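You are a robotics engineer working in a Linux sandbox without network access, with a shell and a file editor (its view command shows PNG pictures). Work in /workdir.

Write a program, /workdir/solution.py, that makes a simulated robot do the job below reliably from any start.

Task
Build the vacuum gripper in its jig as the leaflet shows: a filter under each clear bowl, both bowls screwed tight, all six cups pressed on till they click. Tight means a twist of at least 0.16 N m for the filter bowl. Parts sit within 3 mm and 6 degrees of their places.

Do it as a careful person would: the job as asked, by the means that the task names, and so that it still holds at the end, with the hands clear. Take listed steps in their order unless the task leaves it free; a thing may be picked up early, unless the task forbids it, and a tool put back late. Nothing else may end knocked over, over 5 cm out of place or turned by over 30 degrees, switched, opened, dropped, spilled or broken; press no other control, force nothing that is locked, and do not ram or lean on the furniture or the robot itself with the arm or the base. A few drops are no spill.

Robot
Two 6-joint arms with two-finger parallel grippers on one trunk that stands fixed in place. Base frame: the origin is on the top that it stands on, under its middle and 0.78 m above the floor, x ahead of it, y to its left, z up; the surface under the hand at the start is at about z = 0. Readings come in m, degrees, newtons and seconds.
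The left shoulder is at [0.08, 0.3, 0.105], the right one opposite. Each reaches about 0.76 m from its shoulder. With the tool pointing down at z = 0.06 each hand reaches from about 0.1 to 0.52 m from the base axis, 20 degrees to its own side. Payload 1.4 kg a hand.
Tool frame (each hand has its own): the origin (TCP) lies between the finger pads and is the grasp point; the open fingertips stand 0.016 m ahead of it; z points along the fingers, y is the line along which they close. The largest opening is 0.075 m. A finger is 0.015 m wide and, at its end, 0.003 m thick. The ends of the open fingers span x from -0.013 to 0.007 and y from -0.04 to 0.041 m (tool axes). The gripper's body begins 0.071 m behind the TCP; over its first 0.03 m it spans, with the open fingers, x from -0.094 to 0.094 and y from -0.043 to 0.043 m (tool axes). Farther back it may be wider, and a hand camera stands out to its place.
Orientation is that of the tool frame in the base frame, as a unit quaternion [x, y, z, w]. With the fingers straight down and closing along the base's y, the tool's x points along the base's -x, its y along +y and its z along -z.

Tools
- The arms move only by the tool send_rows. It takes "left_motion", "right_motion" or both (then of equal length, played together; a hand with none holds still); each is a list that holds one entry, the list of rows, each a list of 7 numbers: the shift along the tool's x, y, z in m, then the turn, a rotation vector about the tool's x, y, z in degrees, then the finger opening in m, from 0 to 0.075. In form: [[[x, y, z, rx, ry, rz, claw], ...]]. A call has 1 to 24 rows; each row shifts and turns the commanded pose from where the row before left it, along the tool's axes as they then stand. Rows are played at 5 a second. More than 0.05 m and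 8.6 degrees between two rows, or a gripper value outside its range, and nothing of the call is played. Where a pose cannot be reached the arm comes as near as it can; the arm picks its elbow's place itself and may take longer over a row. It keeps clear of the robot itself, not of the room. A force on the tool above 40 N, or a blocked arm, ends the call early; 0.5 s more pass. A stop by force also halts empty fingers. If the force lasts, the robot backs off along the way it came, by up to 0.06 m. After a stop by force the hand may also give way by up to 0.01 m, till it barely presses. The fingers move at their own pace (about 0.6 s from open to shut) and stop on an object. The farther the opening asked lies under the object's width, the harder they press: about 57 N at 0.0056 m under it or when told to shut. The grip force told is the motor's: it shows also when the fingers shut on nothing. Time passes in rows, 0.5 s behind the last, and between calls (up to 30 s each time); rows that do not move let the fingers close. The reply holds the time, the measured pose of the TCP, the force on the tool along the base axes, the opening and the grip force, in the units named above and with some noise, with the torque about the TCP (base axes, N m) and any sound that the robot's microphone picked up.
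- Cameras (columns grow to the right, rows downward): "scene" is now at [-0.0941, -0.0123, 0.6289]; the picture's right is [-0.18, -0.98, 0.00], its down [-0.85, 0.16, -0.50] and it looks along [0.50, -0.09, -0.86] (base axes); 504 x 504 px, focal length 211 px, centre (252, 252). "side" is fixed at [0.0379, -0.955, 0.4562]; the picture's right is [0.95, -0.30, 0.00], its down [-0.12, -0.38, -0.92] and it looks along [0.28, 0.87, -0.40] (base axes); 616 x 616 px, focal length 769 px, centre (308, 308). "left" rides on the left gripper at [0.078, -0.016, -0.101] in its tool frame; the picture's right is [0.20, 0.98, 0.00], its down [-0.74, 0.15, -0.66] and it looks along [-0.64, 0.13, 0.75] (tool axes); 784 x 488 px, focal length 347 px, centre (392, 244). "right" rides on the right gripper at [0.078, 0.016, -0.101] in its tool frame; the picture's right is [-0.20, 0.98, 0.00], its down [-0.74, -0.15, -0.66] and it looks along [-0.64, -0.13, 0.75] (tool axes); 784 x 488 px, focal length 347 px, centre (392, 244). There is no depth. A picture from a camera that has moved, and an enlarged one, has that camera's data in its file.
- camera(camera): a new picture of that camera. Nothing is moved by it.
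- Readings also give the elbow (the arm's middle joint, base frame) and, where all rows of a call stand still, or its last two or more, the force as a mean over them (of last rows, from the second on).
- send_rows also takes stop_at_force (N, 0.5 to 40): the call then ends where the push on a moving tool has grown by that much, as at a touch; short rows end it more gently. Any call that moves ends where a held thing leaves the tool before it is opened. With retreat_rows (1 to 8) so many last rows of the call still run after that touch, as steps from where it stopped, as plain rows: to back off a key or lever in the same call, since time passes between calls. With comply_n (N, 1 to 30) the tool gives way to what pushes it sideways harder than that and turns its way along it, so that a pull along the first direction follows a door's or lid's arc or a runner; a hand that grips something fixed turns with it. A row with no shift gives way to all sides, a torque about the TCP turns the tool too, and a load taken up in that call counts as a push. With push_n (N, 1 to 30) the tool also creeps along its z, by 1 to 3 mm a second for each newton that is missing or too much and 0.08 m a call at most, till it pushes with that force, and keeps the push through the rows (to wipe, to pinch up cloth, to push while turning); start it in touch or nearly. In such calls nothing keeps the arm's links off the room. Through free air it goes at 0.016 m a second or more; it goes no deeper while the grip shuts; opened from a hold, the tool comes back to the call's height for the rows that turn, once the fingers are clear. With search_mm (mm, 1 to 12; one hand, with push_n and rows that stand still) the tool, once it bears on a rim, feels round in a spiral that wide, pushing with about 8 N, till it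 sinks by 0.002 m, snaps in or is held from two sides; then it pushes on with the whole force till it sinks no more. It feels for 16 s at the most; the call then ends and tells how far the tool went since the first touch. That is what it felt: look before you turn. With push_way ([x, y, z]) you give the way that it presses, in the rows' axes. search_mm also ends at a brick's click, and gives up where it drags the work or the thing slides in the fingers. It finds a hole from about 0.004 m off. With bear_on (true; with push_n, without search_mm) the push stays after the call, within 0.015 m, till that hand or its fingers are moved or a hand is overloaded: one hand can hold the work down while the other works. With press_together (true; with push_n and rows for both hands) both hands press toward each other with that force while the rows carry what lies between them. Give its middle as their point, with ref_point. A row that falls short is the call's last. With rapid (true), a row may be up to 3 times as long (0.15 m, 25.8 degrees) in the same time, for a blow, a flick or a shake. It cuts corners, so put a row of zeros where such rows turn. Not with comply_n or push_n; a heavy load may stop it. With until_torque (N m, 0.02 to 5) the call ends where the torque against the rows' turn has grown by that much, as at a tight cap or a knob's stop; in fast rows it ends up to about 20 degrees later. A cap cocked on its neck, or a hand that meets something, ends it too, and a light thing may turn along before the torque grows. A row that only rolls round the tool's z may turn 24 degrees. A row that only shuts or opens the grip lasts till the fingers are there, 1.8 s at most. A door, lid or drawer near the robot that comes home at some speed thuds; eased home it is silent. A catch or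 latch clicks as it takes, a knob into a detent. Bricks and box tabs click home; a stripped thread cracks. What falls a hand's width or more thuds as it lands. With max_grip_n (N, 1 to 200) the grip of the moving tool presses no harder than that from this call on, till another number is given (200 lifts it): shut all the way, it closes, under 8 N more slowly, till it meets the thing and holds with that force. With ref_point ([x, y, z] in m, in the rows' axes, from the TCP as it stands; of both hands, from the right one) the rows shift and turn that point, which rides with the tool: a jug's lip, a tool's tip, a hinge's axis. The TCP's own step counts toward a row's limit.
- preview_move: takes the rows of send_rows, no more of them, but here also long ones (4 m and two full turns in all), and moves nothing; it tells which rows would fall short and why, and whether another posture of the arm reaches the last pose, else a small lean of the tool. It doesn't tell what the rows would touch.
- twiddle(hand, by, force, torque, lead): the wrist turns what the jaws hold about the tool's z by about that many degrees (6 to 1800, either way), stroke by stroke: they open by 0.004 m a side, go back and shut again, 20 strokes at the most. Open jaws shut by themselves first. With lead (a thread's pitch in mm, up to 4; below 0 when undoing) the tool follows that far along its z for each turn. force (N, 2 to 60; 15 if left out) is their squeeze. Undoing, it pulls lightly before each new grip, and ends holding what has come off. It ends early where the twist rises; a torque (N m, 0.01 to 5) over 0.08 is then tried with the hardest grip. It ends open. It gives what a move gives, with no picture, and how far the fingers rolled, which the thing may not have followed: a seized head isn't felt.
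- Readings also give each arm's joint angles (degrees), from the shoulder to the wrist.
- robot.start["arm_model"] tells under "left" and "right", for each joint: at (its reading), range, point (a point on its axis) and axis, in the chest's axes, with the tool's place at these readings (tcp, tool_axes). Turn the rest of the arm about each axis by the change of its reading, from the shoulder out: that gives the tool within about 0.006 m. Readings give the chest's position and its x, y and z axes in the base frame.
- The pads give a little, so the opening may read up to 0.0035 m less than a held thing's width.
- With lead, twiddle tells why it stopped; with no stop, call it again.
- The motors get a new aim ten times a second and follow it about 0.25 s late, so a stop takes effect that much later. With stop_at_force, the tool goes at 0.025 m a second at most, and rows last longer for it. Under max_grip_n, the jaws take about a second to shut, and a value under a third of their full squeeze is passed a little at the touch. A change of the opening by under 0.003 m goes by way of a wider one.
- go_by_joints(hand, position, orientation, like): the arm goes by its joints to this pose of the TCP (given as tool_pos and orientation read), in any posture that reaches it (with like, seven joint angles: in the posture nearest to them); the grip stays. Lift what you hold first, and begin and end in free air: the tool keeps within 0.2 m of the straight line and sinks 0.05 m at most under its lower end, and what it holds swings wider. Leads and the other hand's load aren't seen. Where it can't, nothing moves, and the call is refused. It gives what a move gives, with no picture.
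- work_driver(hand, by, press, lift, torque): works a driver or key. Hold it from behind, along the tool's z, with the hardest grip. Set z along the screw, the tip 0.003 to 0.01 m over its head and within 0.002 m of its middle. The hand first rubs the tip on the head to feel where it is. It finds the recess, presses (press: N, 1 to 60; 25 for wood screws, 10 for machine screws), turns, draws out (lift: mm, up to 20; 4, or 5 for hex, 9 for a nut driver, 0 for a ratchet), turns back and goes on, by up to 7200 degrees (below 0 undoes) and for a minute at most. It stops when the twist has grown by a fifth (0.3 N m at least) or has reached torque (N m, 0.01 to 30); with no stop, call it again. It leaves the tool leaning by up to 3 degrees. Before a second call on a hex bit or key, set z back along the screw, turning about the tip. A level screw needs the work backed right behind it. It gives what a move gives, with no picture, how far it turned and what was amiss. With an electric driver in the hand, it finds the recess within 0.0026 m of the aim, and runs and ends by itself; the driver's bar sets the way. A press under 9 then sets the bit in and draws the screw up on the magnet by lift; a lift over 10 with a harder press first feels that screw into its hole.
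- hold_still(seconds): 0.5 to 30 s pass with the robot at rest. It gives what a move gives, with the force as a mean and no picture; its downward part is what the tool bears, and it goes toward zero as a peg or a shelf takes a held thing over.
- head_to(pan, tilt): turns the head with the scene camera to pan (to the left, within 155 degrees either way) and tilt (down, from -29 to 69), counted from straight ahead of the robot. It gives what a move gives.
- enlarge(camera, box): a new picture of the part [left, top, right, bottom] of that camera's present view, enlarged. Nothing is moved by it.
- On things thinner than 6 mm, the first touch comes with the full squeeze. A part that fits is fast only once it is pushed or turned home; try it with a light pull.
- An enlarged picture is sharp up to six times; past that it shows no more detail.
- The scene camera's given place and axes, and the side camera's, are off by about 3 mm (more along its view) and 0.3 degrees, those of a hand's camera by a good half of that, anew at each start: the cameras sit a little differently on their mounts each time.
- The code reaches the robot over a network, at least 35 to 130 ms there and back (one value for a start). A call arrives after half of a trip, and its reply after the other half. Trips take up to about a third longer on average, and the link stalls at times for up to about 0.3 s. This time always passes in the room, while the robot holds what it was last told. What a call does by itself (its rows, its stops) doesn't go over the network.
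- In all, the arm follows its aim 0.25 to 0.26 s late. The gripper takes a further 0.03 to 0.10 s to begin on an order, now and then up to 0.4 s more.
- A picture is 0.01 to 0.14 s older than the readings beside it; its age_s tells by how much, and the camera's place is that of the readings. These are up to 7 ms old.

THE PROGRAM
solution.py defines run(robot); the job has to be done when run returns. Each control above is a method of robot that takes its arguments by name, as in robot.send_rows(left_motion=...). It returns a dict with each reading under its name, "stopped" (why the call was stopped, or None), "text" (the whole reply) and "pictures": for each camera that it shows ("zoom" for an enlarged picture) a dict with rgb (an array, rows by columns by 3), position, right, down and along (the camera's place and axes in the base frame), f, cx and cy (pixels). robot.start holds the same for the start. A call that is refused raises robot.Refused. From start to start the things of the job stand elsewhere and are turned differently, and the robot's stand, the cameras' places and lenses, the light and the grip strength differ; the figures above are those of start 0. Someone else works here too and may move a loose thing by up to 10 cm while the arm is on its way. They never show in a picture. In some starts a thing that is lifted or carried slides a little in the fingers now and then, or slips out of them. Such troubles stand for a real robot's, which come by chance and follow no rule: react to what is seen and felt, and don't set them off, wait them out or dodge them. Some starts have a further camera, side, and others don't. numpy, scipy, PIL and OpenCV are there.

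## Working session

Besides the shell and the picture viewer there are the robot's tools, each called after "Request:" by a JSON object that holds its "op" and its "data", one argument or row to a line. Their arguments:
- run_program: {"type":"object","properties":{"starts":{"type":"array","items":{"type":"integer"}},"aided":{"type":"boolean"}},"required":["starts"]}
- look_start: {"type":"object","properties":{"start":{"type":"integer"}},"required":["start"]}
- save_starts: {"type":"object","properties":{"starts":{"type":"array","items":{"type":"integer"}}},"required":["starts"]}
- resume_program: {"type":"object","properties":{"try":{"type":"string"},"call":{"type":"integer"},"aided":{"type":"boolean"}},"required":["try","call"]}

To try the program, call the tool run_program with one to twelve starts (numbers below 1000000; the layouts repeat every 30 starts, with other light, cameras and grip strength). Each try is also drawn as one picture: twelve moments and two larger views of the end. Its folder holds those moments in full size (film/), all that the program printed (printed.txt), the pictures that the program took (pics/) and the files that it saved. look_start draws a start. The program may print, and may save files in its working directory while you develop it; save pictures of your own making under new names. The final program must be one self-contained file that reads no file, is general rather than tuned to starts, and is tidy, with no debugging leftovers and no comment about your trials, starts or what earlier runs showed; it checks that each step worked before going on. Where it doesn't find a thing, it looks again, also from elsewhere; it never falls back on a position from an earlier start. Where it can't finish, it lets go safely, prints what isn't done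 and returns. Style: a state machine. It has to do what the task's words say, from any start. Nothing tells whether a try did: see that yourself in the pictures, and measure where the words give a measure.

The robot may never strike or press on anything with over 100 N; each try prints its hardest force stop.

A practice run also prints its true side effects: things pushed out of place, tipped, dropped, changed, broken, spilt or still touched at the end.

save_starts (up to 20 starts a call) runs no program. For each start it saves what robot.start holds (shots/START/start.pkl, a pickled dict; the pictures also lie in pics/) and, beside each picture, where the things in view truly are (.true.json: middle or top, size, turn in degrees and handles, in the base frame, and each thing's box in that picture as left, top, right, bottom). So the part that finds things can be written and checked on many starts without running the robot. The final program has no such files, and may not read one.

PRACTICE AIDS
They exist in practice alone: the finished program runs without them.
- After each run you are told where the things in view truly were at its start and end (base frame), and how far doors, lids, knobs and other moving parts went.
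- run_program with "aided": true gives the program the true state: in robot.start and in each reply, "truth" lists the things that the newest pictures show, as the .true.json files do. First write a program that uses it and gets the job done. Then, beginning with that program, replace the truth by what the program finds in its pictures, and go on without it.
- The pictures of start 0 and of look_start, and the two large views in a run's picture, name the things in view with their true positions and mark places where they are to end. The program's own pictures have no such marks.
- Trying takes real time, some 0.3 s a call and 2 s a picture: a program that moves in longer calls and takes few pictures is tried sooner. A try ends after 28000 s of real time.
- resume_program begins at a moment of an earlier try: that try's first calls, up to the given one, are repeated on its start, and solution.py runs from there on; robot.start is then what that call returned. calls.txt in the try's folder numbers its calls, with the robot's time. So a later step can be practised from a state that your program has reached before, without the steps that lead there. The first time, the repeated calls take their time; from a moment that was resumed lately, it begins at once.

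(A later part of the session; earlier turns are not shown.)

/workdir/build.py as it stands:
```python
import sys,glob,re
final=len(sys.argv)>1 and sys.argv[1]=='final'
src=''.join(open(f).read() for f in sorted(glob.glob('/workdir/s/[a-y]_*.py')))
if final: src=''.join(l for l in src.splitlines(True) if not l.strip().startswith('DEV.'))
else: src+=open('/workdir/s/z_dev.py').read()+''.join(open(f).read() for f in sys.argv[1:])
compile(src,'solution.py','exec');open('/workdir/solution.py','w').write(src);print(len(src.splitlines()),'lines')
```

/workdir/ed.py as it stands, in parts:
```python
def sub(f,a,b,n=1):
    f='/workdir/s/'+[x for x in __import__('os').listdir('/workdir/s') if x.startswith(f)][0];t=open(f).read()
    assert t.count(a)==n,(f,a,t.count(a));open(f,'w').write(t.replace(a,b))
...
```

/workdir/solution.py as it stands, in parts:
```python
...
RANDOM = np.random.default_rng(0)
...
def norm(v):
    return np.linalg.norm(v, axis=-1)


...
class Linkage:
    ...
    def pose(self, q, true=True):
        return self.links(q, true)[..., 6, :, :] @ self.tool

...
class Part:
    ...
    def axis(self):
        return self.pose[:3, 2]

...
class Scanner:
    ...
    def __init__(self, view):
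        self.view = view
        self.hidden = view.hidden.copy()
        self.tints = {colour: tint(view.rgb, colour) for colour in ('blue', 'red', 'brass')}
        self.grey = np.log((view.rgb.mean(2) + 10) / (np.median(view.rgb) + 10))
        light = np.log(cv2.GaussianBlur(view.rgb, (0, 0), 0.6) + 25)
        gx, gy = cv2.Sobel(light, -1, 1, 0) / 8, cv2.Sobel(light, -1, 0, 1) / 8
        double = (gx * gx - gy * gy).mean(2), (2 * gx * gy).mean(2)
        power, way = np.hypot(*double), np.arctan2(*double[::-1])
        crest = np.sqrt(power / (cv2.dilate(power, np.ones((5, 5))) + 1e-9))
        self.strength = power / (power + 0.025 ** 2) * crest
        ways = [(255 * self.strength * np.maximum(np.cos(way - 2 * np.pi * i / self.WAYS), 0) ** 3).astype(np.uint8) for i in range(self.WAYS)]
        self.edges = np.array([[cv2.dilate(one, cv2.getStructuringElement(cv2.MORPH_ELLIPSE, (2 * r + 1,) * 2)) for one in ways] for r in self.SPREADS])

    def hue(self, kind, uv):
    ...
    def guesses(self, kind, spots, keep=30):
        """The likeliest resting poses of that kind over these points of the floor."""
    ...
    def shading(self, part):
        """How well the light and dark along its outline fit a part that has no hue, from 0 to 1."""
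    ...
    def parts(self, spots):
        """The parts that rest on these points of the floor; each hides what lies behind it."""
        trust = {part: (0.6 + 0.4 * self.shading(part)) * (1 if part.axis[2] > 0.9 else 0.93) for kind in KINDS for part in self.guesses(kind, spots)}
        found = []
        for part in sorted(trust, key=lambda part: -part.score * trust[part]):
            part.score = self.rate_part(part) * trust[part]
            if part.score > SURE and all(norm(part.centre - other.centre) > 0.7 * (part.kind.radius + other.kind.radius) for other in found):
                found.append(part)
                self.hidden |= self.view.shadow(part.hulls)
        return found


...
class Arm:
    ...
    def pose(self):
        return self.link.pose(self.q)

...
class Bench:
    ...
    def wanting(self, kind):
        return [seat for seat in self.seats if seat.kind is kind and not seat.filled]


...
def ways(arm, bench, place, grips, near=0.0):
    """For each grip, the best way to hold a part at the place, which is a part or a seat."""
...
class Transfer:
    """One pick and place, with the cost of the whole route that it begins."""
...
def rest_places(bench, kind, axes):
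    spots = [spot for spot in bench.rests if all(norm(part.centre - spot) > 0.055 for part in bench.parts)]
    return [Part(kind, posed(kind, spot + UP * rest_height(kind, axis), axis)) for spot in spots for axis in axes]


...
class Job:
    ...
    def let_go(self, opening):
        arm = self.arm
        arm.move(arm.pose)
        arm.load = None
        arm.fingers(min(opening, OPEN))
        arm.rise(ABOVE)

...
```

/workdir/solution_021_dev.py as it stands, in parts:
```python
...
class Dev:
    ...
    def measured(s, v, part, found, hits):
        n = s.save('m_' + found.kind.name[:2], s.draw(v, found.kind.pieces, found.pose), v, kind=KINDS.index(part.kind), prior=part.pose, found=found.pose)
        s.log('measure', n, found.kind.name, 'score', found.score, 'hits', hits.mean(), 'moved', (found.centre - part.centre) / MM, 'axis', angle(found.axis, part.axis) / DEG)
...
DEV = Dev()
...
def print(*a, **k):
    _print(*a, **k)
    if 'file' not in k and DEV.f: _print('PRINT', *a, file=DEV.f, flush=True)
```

```bash
cd /workdir && sed -n 1010,1530p solution.py
```

```text
    return [Part(kind, posed(kind, spot + UP * rest_height(kind, axis), axis)) for spot in spots for axis in axes]


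def route(arms, bench, parts, goals, whim):
    """The first transfer of the cheapest route that brings one of the parts to one of the goals. If need be it leads
    by way of rests on the table, where the part changes hands or is gripped anew. whim adds chance to the costs."""
    kind, extra = parts[0].kind, np.tile(GRIP_COSTS, len(arms)) + whim * RANDOM.random(len(arms) * len(GRIPS))
    extra += np.repeat([0.7 * arm.parked for arm in arms], len(GRIPS))
    lying = direction(np.arange(8) * 45 * DEG, kind.lean)
    places, costs, best = [], [], None
    for more, enough in ((parts + goals, 1.6), (rest_places(bench, kind, [UP]), 4.0), (rest_places(bench, kind, lying), np.inf)):
        places += more
        costs += [[way.cost for arm in arms for way in ways(arm, bench, place, grip_poses(arm, kind, GRIPS))] for place in more]
        table = np.array(costs)
        queue, visited = [(whim * RANDOM.random(), i, ()) for i in range(len(parts))], set()
        heapq.heapify(queue)
        while queue:
            total, i, first = heapq.heappop(queue)
            if places[i] in goals:
                start, end, label = first
                best = Transfer(total, arms[label // len(GRIPS)], GRIPS[label % len(GRIPS)], places[start], places[end])
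                break
            if i not in visited:
                visited.add(i)
                legs = table[i] + table + extra + TRANSFER_COST
                for j in range(len(parts), len(places)):
                    if j not in visited and np.isfinite(legs[j].min()):
                        heapq.heappush(queue, (total + legs[j].min(), j, first or (i, j, int(legs[j].argmin()))))
        if best and best.cost < enough * 2 * TRANSFER_COST:
            break
    return best


def vantages(arm, bench, points, count):
    """Joint angles, unlike each other, from which the hand's camera sees the points well and the hand is far from everything."""
    q = RANDOM.uniform(np.array([-60, -10, 35, 10, 70, -100]) * DEG, np.array([85, 70, 130, 80, 110, 100]) * DEG, (12000, 6))
    worth = arm.sees(q, points, OPEN).mean(1) * (arm.link.pose(q)[:, 2, 2] < -0.7) * (arm.link.pose(q)[:, 2, 3] > 0.1)
    likely = np.argsort(-worth)[:600]
    likely = likely[(worth[likely] > 0) & (bench.clearances(*arm.balls(q[likely], OPEN)).min(1) > 0.035)]
    q, worth, chosen = q[likely], worth[likely], []
    for _ in range(min(count, len(q))):
        novelty = np.min([norm((q - other) * [2, 2, 2, 1, 1, 0.6]) for other in chosen] + [np.full(len(q), 1.5)], 0)
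        chosen.append(q[(worth * novelty).argmax()])
    return chosen


def travel(arm, bench, goal):
    """Takes the arm to these joint angles by the safest of a number of paths: lifted more or less at each end, and drawn in between."""
    paths, margin = [], 0.0 if arm.sights > 2 else 0.015
    for first, last, tuck in grid([0, 7, 15, 28], [0, 7, 15, 28], [0, 22]) * DEG:
        a, b = arm.q + first * SHOULDER, goal + last * SHOULDER
        paths.append([arm.q, a, (a + b) / 2 + tuck * np.array([0, -1, 1, -0.3, 0, 0]), b, goal])
    paths = np.clip(paths, arm.link.limits[:, 0], arm.link.limits[:, 1])
    samples = np.concatenate([np.linspace(paths[:, i], paths[:, i + 1], n, axis=1) for i, n in enumerate((8, 20, 20, 8))], 1)
    centres, radii = arm.balls(samples, float(max(arm.width, arm.opening)), arm.load)
    clear = bench.clearances(centres.reshape(-1, len(radii), 3), radii).min(1).reshape(len(paths), -1)
    lengths = norm(np.diff(centres, axis=1)).max(-1)
    best = (lengths * (1 + 60 * np.exp(((margin - np.minimum(clear[:, 1:], clear[:, :-1])) / 0.006).clip(max=20)))).sum(1).argmin()
    if clear[best].min() < min(0, clear[best, 0], clear[best, -1]) - 0.001:
        raise Trouble(f'no free path for the {arm.side} arm')
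    stops = paths[best]
    arm.anchor()
    arm.drive([q for before, q in zip(stops, stops[1:-1]) if norm(q - before) > 0] + [goal], pause=2, pace=0.025 if arm.load else 0.04)


# ---------------------------------------------------------------- the state machine

MOST_SETBACKS = 24
TILES = [(0.36, 0.27), (0.36, 0.0), (0.36, -0.27), (0.36, -0.52)]
OUTER_TILES = [(x, y) for x in (0.18, 0.52) for y in (0.45, 0.15, -0.15, -0.4, -0.62)]
SNUG, TIGHT = 0.11, 0.31    # N m over what the wrist reads while the bowl runs freely


class Job:
    """Each state is a method that returns the next one. Trouble in any of them leads to recover.

    locate > survey > choose > fetch > mount > (press) > release > choose ... > inspect
                             > fetch > set_down > choose
                             > screw > check_bowl > choose
    """

    def __init__(self, robot):
        self.robot, self.head = robot, Camera(robot, 'scene')
        self.arms = [Arm(robot, side) for side in ('left', 'right')]
        self.arm, self.bench, self.overview = self.arms[0], None, None
        self.transfer, self.way, self.seat = None, None, None
        self.drift = np.eye(4)    # from the bench's frame to where the working arm last saw things
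        self.setbacks, self.ghosts = 0, []

    def run(self):
        state = self.locate
        while state:
            try:
                state = state()
            except (Trouble, self.robot.Refused) as trouble:
                print(f'{state.__name__}: {trouble}')
                self.setbacks += 1
                state = self.recover if self.bench and self.setbacks < MOST_SETBACKS else self.give_up

    # ------------------------------------------------------------ states

    def locate(self):
        """Swings the arms out of the head camera's view and finds the manifold."""
        for arm in self.arms:
            arm.drive([arm.q + 15 * DEG * SHOULDER], pause=0)
            arm.stow()
        level = np.array([1, 1, 1e-4, 1e-4, 1e-4, 1])
        for pan, tilt in ((-5, 57), (-25, 52), (20, 52), (0, 66), (0, 45)):
            self.robot.head_to(pan=pan, tilt=tilt)
            self.overview = self.head.take()
            ahead = direction(pan * DEG, 0.0) * 0.3
            view = self.head.take(self.overview.pose, ahead, 0.42)
            pose = seek_brass(view, frame(p=ahead), ahead, level * [0.08, 0.15, 1, 1, 1, 0.15], 60000)
            view = self.head.take(self.overview.pose, carry(pose, 0.05 * UP), 0.17)
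            pose = seek_brass(view, pose, pose[:3, 3], level * [0.006, 0.006, 1, 1, 1, 0.05])
            pose, hits = fit(MANIFOLD, view, pose, level * [0.005, 0.005, 1, 1, 1, 0.05], colour='brass')
            if hits.sum() > 60 and hits.mean() > 0.2:
                self.bench = Bench(pose, self.overview, self.arms)
                return self.survey
        raise Trouble('the manifold is not in sight')

    def survey(self):
        """Finds the loose parts with the head camera, and with the hands' cameras if those needed next are not seen."""
        bench = self.bench
        for arm in self.arms:
            self.park(arm)
        bench.parts, bench.rests = [], []
        for xy in TILES:
            self.scan(self.head.take(self.overview.pose, np.r_[xy, 0.02], 0.2), rests=True)
        for xy in OUTER_TILES:
            if any(self.lacking(kind) for kind in KINDS):
                self.scan(self.head.take(self.overview.pose, np.r_[xy, 0.02], 0.2))
        for arm in self.arms:
            for xy in grid([0.45, 0.2], np.array([-0.25, -0.05, 0.15]) * np.sign(arm.link.points[0, 1]) + arm.link.points[0, 1]):
                wanted = [seat.kind for seat in bench.seats if not seat.filled]
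                if wanted and not any(part.kind is wanted[0] for part in bench.parts):
                    self.use(arm)
                    for q in vantages(arm, bench, bench.floor(xy + grid([-0.08, 0, 0.08], [-0.08, 0, 0.08])), 1):
                        travel(arm, bench, q)
                        self.scan(arm.look())
        return self.choose if any(arm.sights for arm in self.arms) else self.calibrate

    def calibrate(self):
        """Lets both arms learn their geometry while the manifold is still bare."""
        for arm in self.arms:
            self.use(arm)
        return self.choose

    def choose(self):
        """Takes the leaflet's next step: filters, bowls, small cups, large cups."""
        bench, todo = self.bench, [seat for seat in self.bench.seats if not seat.done]
        if not todo:
            return self.inspect
        kind = todo[0].kind
        for self.seat in todo:
            if self.seat.kind is kind and self.seat.filled:
                return self.screw
        parts, goals = [part for part in bench.parts if part.kind is kind], bench.wanting(kind)
        if not parts:
            raise Trouble(f'no {kind.name} is in sight')
        for part in parts:
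            if bench.seat_under(part):
                parts, goals = [part], [bench.seat_under(part)]
        self.transfer = route(self.arms, bench, parts, goals, self.whim) or self.way_clearing(parts)
        if not self.transfer:
            self.ghosts += parts
            raise Trouble(f'no way to bring a {kind.name} to its place')
        self.use(self.transfer.arm)
        return self.fetch

    def fetch(self):
        arm, part = self.arm, self.transfer.part
        grip = grip_poses(arm, part.kind, self.transfer.grip[None])[0]
        self.approach(part, lambda: grip, lambda: self.sight_part(part))
        tool = self.drift @ self.way.tool
        arm.settle(shifted(tool, 0.03 * UP), 0.0015)
        arm.move(shifted(tool, 0.012 * UP))
        arm.settle(tool, 0.0008)
        arm.fingers(0.0)
        if not arm.grips(part.kind):
            self.ghosts.append(part)
            raise Trouble(f'the fingers missed the {part.kind.name}')
        arm.load = Part(part.kind, grip)
        self.bench.parts.remove(part)
        self.seat = self.transfer.place
        if self.bench.seat_under(part) is self.seat:
            return self.press
        arm.rise(ABOVE)
        return self.mount if isinstance(self.transfer.place, Seat) else self.set_down

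    def set_down(self):
        """Puts the load on a free spot, to be gripped anew or by the other hand."""
        arm, place = self.arm, self.transfer.place
        self.approach(place, lambda: arm.load.pose, self.sight_load)
        arm.settle(arm.placing(shifted(place.pose, 0.012 * UP)), 0.0015)
        if self.lower(place.pose) > 0.005:
            raise Trouble(f'the {place.kind.name} met something on the way down')
        self.bench.parts.append(Part(place.kind, self.bench.rested(arm.held)))
        self.let_go(self.way.opening)
        return self.choose

    def mount(self):
        """Lowers the load on to its spigot, thread or barb; if it stands on the rim, it tries again a little aside."""
        arm, seat, kind = self.arm, self.seat, self.seat.kind
        self.approach(seat, lambda: arm.load.pose, self.sight_both)
        over = (kind.mouth - kind.seated + 0.003) * UP
        for aside in np.array([(0, 0, 0)] * 3 + [(1.3, 0, 0), (-1.3, 0, 0), (0, 1.3, 0), (0, -1.3, 0)]) * MM:
            target = shifted(self.drift @ seat.pose, aside)
            arm.settle(arm.placing(shifted(target, over)), 0.001 if kind is BOWL else 0.0006)
            if self.lower(target) < (0.008 if kind is BOWL else 0.004):
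                return self.release if kind in (FILTER, BOWL) or arm.clicked else self.press
            arm.move(arm.placing(shifted(target, over + 0.006 * UP)))
            self.sight_both()
        raise Trouble(f'the {kind.name} does not go on')

    def press(self):
        """Presses a cup till it clicks. One that stays silent has to hold against a light pull."""
        arm, pose = self.arm, self.arm.pose
        arm.sounds = ''
        for push in (3, 5, 7, 9, 12, 15):
            arm.move(pose, push)
            if arm.clicked:
                return self.release
        arm.move(pose, -4)
        if arm.pose[2, 3] > pose[2, 3] + 0.002:
            raise Trouble(f'the {self.seat.kind.name} did not click')
        return self.release

    def release(self):
        """Lets go of a mounted part and looks whether it sits."""
        arm, seat = self.arm, self.seat
        self.let_go(self.way.opening)
        seat.filled, seat.left = True, THREAD
        if not self.sits(self.sight_seat(seat), seat, THREAD + 0.003 if seat.kind is BOWL else 0.003):
            seat.filled = False
            raise Trouble(f'the {seat.kind.name} does not sit in its place')
        seat.done = seat.kind is not BOWL
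        return self.choose

    def screw(self):
        """Turns a bowl home, stroke by stroke, about the axis of its thread."""
        seat = self.seat
        arm, rolls, above, opening = self.plan_strokes(seat)
        self.use(arm)
        arm.opening = opening
        travel(arm, self.bench, above)
        self.sight_manifold()
        bowl = self.sight_seat(seat)
        if not self.sits(bowl, seat, 0.012):
            seat.filled = False
            raise Trouble('the bowl is not on its thread')
        axis, grip = self.drift @ seat.pose, inv(grip_poses(arm, BOWL, GRIPS[GRIP_COSTS.argmin(), None])[0])
        seat.left, snug, idle = max(min(seat.left, carry(inv(axis), bowl.pose[:3, 3])[2] + 0.001), 0), 0.0, [0.06]

        def tool(roll):
            return axis @ frame(turn(np.multiply.outer(roll, UP)), max(seat.left, 0) * UP) @ grip

        arm.settle(shifted(tool(rolls[0]), 0.03 * UP), 0.002)
        while seat.left > -1.5 * PITCH:
            arm.settle(tool(rolls[0]), 0.001)
            arm.fingers(0.0)
            if not arm.grips(BOWL):
                raise Trouble('the fingers missed the bowl')
            roll = rolls[0]
            while roll > rolls[1]:
                step = 2 * DEG if snug else np.clip((seat.left / PITCH - 0.15) * 360 * DEG, 7.8 * DEG, 70 * DEG)
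                step = min(step, roll - rolls[1] + 1e-6)
                halted = arm.follow(tool(roll - np.linspace(0, step, int(step / (7.9 * DEG)) + 2)[1:]), push=2, until_torque=0.6)
                roll, twist = roll - step, arm.moment[2] - min(np.median(idle), 0.2)
                seat.left -= PITCH * step / (360 * DEG)
                snug = snug + step if twist > SNUG else max(snug - step, 0.0)
                idle += [arm.moment[2]] * int(seat.left > PITCH)
                if halted or (twist > TIGHT and snug > 10 * DEG) or snug > 50 * DEG:
                    self.let_go(opening)
                    return self.check_bowl
            arm.move(arm.pose)
            arm.fingers(opening)
            arm.anchor()
            arm.follow(tool(np.linspace(roll, rolls[0], 24)[1:]))
        raise Trouble('the bowl turns without getting tight')

    def check_bowl(self):
        """A bowl that turns no further is tight if it is seen to be down, and the turns made agree."""
        seat = self.seat
        self.sight_manifold()
        if not self.sits(self.sight_seat(seat), seat, 0.0035 if seat.left < PITCH / 2 else 0.0015):
            raise Trouble('the bowl is stiff before it is down')
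        seat.done = True
        return self.choose

    def inspect(self):
        """With the hands clear, looks whether every bowl and cup is still in its place."""
        for arm in self.arms:
            self.park(arm)
        view = self.head.take(self.overview.pose, carry(self.bench.pose, 0.08 * UP), 0.16)
        for seat in self.bench.seats:
            if seat.kind is not FILTER and measure(view, seat.part, 0.002, 1 * DEG).score < 0.6 * SURE:
                seat.filled = seat.done = False
                raise Trouble(f'a {seat.kind.name} is no longer in its place')
        print('The gripper is built.')
        return None

    def recover(self):
        """Gets the working arm free: a load is set down, an empty hand opens and rises. Then everything is looked at anew."""
        arm = self.arm
        if arm.load and arm.grips(arm.load.kind):
            if arm.pose[2, 3] < 0.14:
                arm.rise(0.025)
            self.sight_load()
            self.transfer = self.put_by()
            if self.transfer:
                return self.set_down
        self.let_go(max(float(arm.width) + 0.01, 0.045))
        return self.survey

    def give_up(self):
        for arm in self.arms:
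            try:
                self.arm = arm
                if arm.load and arm.grips(arm.load.kind):
                    self.lower(shifted(arm.held.pose, -arm.held.pose[2, 3] * UP))
                if not arm.parked:
                    self.let_go(OPEN)
                if self.bench:
                    self.park(arm)
            except (Trouble, self.robot.Refused) as trouble:
                print(f'give_up: {trouble}')
        names = [seat.kind.name for seat in self.bench.seats if not seat.done] if self.bench else ['everything']
        print('Not done:', ', '.join(names) or 'the last check')
        return None

    # ------------------------------------------------------------ looking

    def scan(self, view, rests=False):
        """Adds the parts that the view shows to the bench, as many of each kind as are wanted."""
        bench = self.bench
        view.hidden |= view.shadow(hulls(MANIFOLD, bench.pose) + bench.seated_hulls())
        scanner, empty = Scanner(view), [seat.pose[:3, 3] + 0.002 * UP for seat in bench.seats if not seat.filled]
        found = scanner.parts(np.vstack([bench.spots, *empty]))
        for part in found:
            part.score -= 0.1 * sum(ghost.kind is part.kind and norm(ghost.centre - part.centre) < 0.015 for ghost in self.ghosts)
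            part.pose, seat = bench.rested(part), bench.seat_under(part)
            if seat and seat.kind in (FILTER, BOWL):
                seat.filled, seat.done = True, seat.kind is FILTER
        found, bench.parts = sorted(found + bench.parts, key=lambda part: -part.score), []
        for part in found:
            seat, alike = bench.seat_under(part), [other for other in bench.parts if other.kind is part.kind]
            if len(alike) < len(bench.wanting(part.kind)) and not (seat and seat.filled) and all(norm(part.centre - other.centre) > 0.016 for other in bench.parts):
                bench.parts.append(part)
        if rests:
            bench.rests += [spot for spot in scanner.plain(bench.floor(grid(np.arange(0.15, 0.45, 0.045), np.arange(-0.5, 0.4, 0.05))))
                            if bench.is_level(spot) and all(norm(spot - other) > 0.01 for other in bench.rests)]

    def lacking(self, kind):
        return sum(part.kind is kind and part.score > 1.25 * SURE for part in self.bench.parts) < len(self.bench.wanting(kind))

    def sight_manifold(self):
        """Measures the manifold with the working hand's camera. The arm learns from it, and what is left over is the drift."""
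        arm, bench = self.arm, self.bench
        view, pose = arm.look(), bench.pose
        view.hidden |= ndimage.binary_dilation(view.shadow(bench.seated_hulls() + (arm.held.hulls if arm.load else [])), iterations=3)
        slack = np.repeat([0.007, 0.05] if arm.sights < 3 else [0.002, 0.01], 3)
        if arm.sights < 3:
            pose = seek_brass(view, pose, arm.pose[:3, 3], slack)
        pose, hits = fit(MANIFOLD, view, pose, slack, (8, 6, 4, 3, 2, 2), 'brass', carry(inv(pose), arm.pose[:3, 3]))
        if hits.sum() < 30 or hits.mean() < 0.2:
            raise Unseen(f'the {arm.side} camera does not make out the manifold')
        relative = inv(arm.pose) @ pose
        if hits.sum() > 80:
            arm.link.learn(arm.q, bench.pose @ inv(relative), np.diag(np.repeat([0.5 * MM, 0.15 * DEG], 3) ** 2))
            arm.sights += 1
        self.drift = arm.pose @ relative @ inv(bench.pose)

    def close_view(self, part, size):
        """The working hand's view of a part, with the manifold's posts and parts that stand before it masked."""
        view, bench = self.arm.look(part.centre, size), self.bench
        eye = view.pose[:2, 3]
        view.hidden |= view.shadow(carry(self.drift, hull) for hull in hulls(MANIFOLD, bench.pose) + bench.seated_hulls()
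                                   if norm(hull.mean(0)[:2] - eye) < norm(part.centre[:2] - eye) - 0.015)
        return view

    def sight_part(self, part):
        seen = measure(self.close_view(part, 0.05), part, 0.008, np.array([2, 2, 8]) * DEG)
        if seen.score < SURE:
            self.ghosts.append(part)
            raise Trouble(f'the {part.kind.name} is not where it was seen')
        part.pose = self.bench.rested(seen)
        self.drift = frame(p=seen.centre - part.centre)

    def sight_load(self):
        """Measures how the load sits in the fingers."""
        arm, kind = self.arm, self.arm.load.kind
        if not arm.grips(kind):
            raise Trouble(f'the {kind.name} has slipped out')
        view, tilt = arm.look(arm.held.centre, 0.036, FINGER_FRONT), np.abs(arm.pose[:3, 1])
        seen = measure(view, arm.held, 0.002, (1 + 3 * tilt) * DEG)
        if seen.score < 1.2 * SURE:
            seen = max(seen, measure(view, arm.held, 0.007, (2 + 20 * tilt) * DEG), key=lambda part: part.score)
        if seen.score < 0.7 * SURE:
            raise Trouble(f'the {kind.name} is not made out in the fingers')
        seen = Part(kind, inv(arm.pose) @ seen.pose)
        arm.load.pose = posed(kind, seen.centre, seen.axis, np.array([0.0, 1, 0]))
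        arm.midplanes.append(carry(arm.load.pose, kind.hold * UP)[1])

    def sight_both(self):
        self.sight_load()
        self.sight_manifold()

    def sight_seat(self, seat):
        part = Part(seat.kind, self.drift @ shifted(seat.pose, 0.003 * UP * (seat.kind is BOWL)))
        return measure(self.close_view(part, 0.04), part, 0.003, 1 * DEG)

    def sits(self, part, seat, proud):
        """Whether the part was seen upright on the seat, at most that much too high."""
        x, y, z = carry(inv(self.drift @ seat.pose), part.pose[:3, 3])
        return part.score > 0.7 * SURE and np.hypot(x, y) < 0.003 and -0.004 < z < proud and angle(part.axis, UP) < 6 * DEG

    # ------------------------------------------------------------ moving

    @property
    def whim(self):
        """Chance in the planner's costs, so that what went wrong is tried another way."""
        return min(0.5 * self.setbacks, 3.0)

    def park(self, arm):
        if not arm.parked:
            self.arm = arm
            travel(arm, self.bench, FOLDED)
            arm.stow()

    def use(self, arm):
        """Makes it the working arm. A new one first learns its geometry from several views of the manifold."""
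        for other in self.arms:
            if other is not arm:
                self.park(other)
        self.arm = arm
        if arm.parked:
            arm.unstow()
        for q in vantages(arm, self.bench, self.bench.landmarks, 8) if arm.sights < 4 else []:
            if arm.sights < 4:
                with suppress(Unseen):
                    travel(arm, self.bench, q)
                    self.sight_manifold()

    def approach(self, place, grip, sight):
        """Goes above the place and looks; the way down is planned again from what is seen."""
        arm = self.arm
        for attempt in range(4):
            self.way = ways(arm, self.bench, place, grip()[None], near=3.0 if attempt else 0.3)[0]
            if self.way.tool is None:
                raise Trouble(f'no room for the {arm.side} hand at the {place.kind.name}\'s place')
            if not arm.load:
                arm.opening = self.way.opening
            if attempt and norm(self.way.above - arm.q) < 0.2:
                return
            travel(arm, self.bench, self.way.above)
            sight()
        raise Trouble(f'the {place.kind.name} keeps moving')

    def lower(self, target):
        """Lowers the load gently towards the target till it clicks or sinks no more; returns how far above that it stays."""
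        arm, stalls = self.arm, 0
        arm.sounds, height = '', arm.held.pose[2, 3] - target[2, 3]
        while stalls < 3 and height > -0.003 and not arm.clicked:
            arm.move(arm.placing(shifted(target, UP * (height - np.clip(height / 5, 0.002, 0.005)))), push=stalls)
            before, height = height, min(height, arm.held.pose[2, 3] - target[2, 3])
            stalls = stalls + 1 if before - height < 0.0004 else 0
        return height

    def let_go(self, opening):
        arm = self.arm
        arm.move(arm.pose)
        arm.load = None
        arm.fingers(min(opening, OPEN))
        arm.rise(ABOVE)

    def plan_strokes(self, seat):
        """The arm that can turn the bowl farthest in one stroke, that stroke's first and last roll, the joint angles above its start, and the opening."""
        options = []
        for arm in self.arms:
            grip = grip_poses(arm, BOWL, GRIPS[GRIP_COSTS.argmin(), None])[0]
            cost, above, opening = rate_tools(arm, self.bench, BOWL, seat.pose @ ROLLS @ inv(grip), ABOVE, seat)
            for first in range(24):
                run = (first - np.arange(13)) % 24
                smooth = np.r_[True, np.abs(np.diff(above[run, 5])) < 30 * DEG]
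                run = run[np.cumprod(smooth & (cost[run] < 8)) > 0]
                if len(run) > 2:
                    rolls = np.array([first, first - len(run) + 1]) * 15 * DEG
                    options.append((len(run) - cost[run].mean() - 3 * arm.parked, arm, rolls, above[first], opening[run].min()))
        if not options:
            raise Trouble('no room to turn the bowl')
        return max(options, key=lambda option: option[0])[1:]

    def put_by(self):
        """The best free spot for the load, in any way that it can rest."""
        arm, kind = self.arm, self.arm.load.kind
        for axes in ([UP], direction(np.arange(8) * 45 * DEG, kind.lean), [-UP]):
            options = [Transfer(ways(arm, self.bench, place, arm.load.pose[None], near=1.0)[0].cost + self.whim * RANDOM.random(), arm, None, None, place)
                       for place in rest_places(self.bench, kind, axes)]
            best = min(options, key=lambda option: option.cost, default=None)
            if best and np.isfinite(best.cost):
                return best
        return None

    def way_clearing(self, parts):
        """A transfer that takes a neighbour away from parts that cannot be gripped."""
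        def nearness(point):
            return min(norm(point - part.centre) for part in parts)

        for other in sorted((other for other in self.bench.parts if other not in parts), key=lambda other: nearness(other.centre))[:3]:
            goals = [place for place in rest_places(self.bench, other.kind, [UP]) if nearness(place.centre) > 0.13]
            transfer = nearness(other.centre) < 0.11 and route(self.arms, self.bench, [other], goals, self.whim)
            if transfer:
                return transfer
        return None


def run(robot):
    Job(robot).run()
```

```bash
cd /workdir && grep -n "found, hits = max" -A3 s/d_find.py; cat > lint.py <<'E'
import ast,sys,re,collections
src=open('solution.py').read();t=ast.parse(src)
for f in ast.walk(t):
    if isinstance(f,ast.FunctionDef):
        st={n.id for n in ast.walk(f) if isinstance(n,ast.Name) and isinstance(n.ctx,ast.Store)}|{a.arg for a in f.args.args}
        ld={n.id for n in ast.walk(f) if isinstance(n,ast.Name) and isinstance(n.ctx,ast.Load)}
        u=st-ld-{'_','self'}
        if u: print('unused local',f.name,u)
words=collections.Counter(re.findall(r'\w+',src))
for n in ast.walk(t):
    if isinstance(n,(ast.FunctionDef,ast.ClassDef)) and words[n.name]<2 and not n.name.startswith('__'): print('unused def',n.name)
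    if isinstance(n,ast.Attribute) and isinstance(n.ctx,ast.Store) and words[n.attr]<2: print('unused attr',n.attr)
for n in t.body:
    if isinstance(n,ast.Assign):
        for m in ast.walk(n):
            if isinstance(m,ast.Name) and isinstance(m.ctx,ast.Store) and words[m.id]<2: print('unused const',m.id)
    if isinstance(n,(ast.Import,ast.ImportFrom)):
        for a in n.names:
            if words[a.asname or a.name]<2: print('unused import',a.name)
print('io:',re.findall(r'\b(?:open\(|np\.load|pickle|imread|imwrite|truth|json|os\.)',src))
print('longest',max(map(len,src.splitlines())))
E
python lint.py; grep -n "DEV\." s/[a-y]_*.py | wc -l
```

```text
179:    found, hits = max(fits, key=lambda result: 0.7 * result[0].score + result[1].mean())
180-    DEV.measured(view, part, found, hits)
181-    return found
unused local release {'arm'}
io: []
longest 164
16
```

```bash
cd /workdir && grep -n "DEV\." s/[a-y]_*.py | cut -c1-220; awk 'length>145 {print FILENAME": "FNR": "length}' s/[a-y]_*.py; cat ed.py
```

```text
s/d_find.py:180:    DEV.measured(view, part, found, hits)
s/e_arm.py:75:        DEV.note(self, reply)
s/e_arm.py:141:        DEV.log('settle', attempt, miss / MM)
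s/f_bench.py:88:        DEV.room(view, solid)
s/g_plan.py:137:    DEV.log('travel', best, round(clear[best].min() / MM), round(clear[best, 8:-8].min() / MM))
s/g_plan.py:143:    DEV.log('lag', (arm.aim - arm.q) / DEG)
s/h_job.py:30:            DEV.state(self, state)
s/h_job.py:55:            DEV.located(view, pose, hits)
s/h_job.py:80:        DEV.surveyed(self)
s/h_job.py:108:        DEV.chosen(self.transfer)
s/h_job.py:163:            DEV.log('press', push, arm.held.pose[:3, 3] / MM, arm.sounds)
s/h_job.py:215:                DEV.log('turn', round(roll / DEG), round(seat.left / MM, 2), carry(inv(axis) @ arm.pose @ inv(grip), np.zeros(3)) / MM, arm.moment[2], halted or (arm.aim - arm.q)[5] / DEG, arm.width)
s/h_job.py:283:        DEV.scanned(view, found)
s/h_job.py:310:        DEV.sighted(self, view, pose, hits)
s/h_job.py:361:        DEV.log('sits', np.array([x, y, z]) / MM, angle(part.axis, UP) / DEG)
s/h_job.py:414:            DEV.log('lower', (arm.held.pose[:3, 3] - target[:3, 3]) / MM, arm.held.axis[:2] / DEG, (arm.aim - arm.q) / FRICTION)
s/b_see.py: 47: 146
s/d_find.py: 76: 152
s/d_find.py: 158: 150
s/h_job.py: 215: 199
s/h_job.py: 292: 164
s/h_job.py: 425: 154
s/h_job.py: 445: 154
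def sub(f,a,b,n=1):
    f='/workdir/s/'+[x for x in __import__('os').listdir('/workdir/s') if x.startswith(f)][0];t=open(f).read()
    assert t.count(a)==n,(f,a,t.count(a));open(f,'w').write(t.replace(a,b))
def between(f,a,b,new):
    f='/workdir/s/'+[x for x in __import__('os').listdir('/workdir/s') if x.startswith(f)][0];t=open(f).read()
    assert t.count(a)==1,(f,a,t.count(a));i=t.index(a);j=t.index(b,i+1) if b else len(t);open(f,'w').write(t[:i]+new+t[j:])
```

```bash
cd /workdir && python - <<'E'
from ed import *
sub('d','''    found, hits = max(fits, key=lambda result: 0.7 * result[0].score + result[1].mean())
    DEV.measured(view, part, found, hits)
    return found
''','''    DEV.measured(view, part, *max(fits, key=lambda result: 0.7 * result[0].score + result[1].mean()))
    return max(fits, key=lambda result: 0.7 * result[0].score + result[1].mean())[0]
''')
sub('h','''        arm, seat = self.arm, self.seat
        self.let_go(self.way.opening)
        seat.filled, seat.left''','''        seat = self.seat
        self.let_go(self.way.opening)
        seat.filled, seat.left''')
sub('h','''            if len(alike) < len(bench.wanting(part.kind)) and not (seat and seat.filled) and all(norm(part.centre - other.centre) > 0.016 for other in bench.parts):
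''','''            apart = all(norm(part.centre - other.centre) > 0.016 for other in bench.parts)
            if apart and len(alike) < len(bench.wanting(part.kind)) and not (seat and seat.filled):
''')
sub('h','''            options = [Transfer(ways(arm, self.bench, place, arm.load.pose[None], near=1.0)[0].cost + self.whim * RANDOM.random(), arm, None, None, place)
                       for place in rest_places(self.bench, kind, axes)]
''','''            options = [Transfer(ways(arm, self.bench, place, arm.load.pose[None], near=1.0)[0].cost + self.whim * RANDOM.random(),
                                arm, None, None, place) for place in rest_places(self.bench, kind, axes)]
''')
sub('h','''        """The arm that can turn the bowl farthest in one stroke, that stroke's first and last roll, the joint angles above its start, and the opening."""
''','''        """The arm that can turn the bowl farthest in one stroke, that stroke's first and last roll,
        the joint angles above its start, and the opening."""
''')
sub('d','''        trust = {part: (0.6 + 0.4 * self.shading(part)) * (1 if part.axis[2] > 0.9 else 0.93) for kind in KINDS for part in self.guesses(kind, spots)}
''','''        trust = {part: (0.6 + 0.4 * self.shading(part)) * (1 if part.axis[2] > 0.9 else 0.93)
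                 for kind in KINDS for part in self.guesses(kind, spots)}
''')
sub('d','''        self.edges = np.array([[cv2.dilate(one, cv2.getStructuringElement(cv2.MORPH_ELLIPSE, (2 * r + 1,) * 2)) for one in ways] for r in self.SPREADS])
''','''        discs = [cv2.getStructuringElement(cv2.MORPH_ELLIPSE, (2 * r + 1,) * 2) for r in self.SPREADS]
        self.edges = np.array([[cv2.dilate(one, disc) for one in ways] for disc in discs])
''')
E
python build.py final && python lint.py && grep -c DEV solution.py; md5sum solution.py; cp solution.py solution_final_a.py; rm -rf s_022; cp -r s s_022
```

```text
1531 lines
io: []
longest 146
0
df2ab04328ead0469912c95f80e00c7a  solution.py
```

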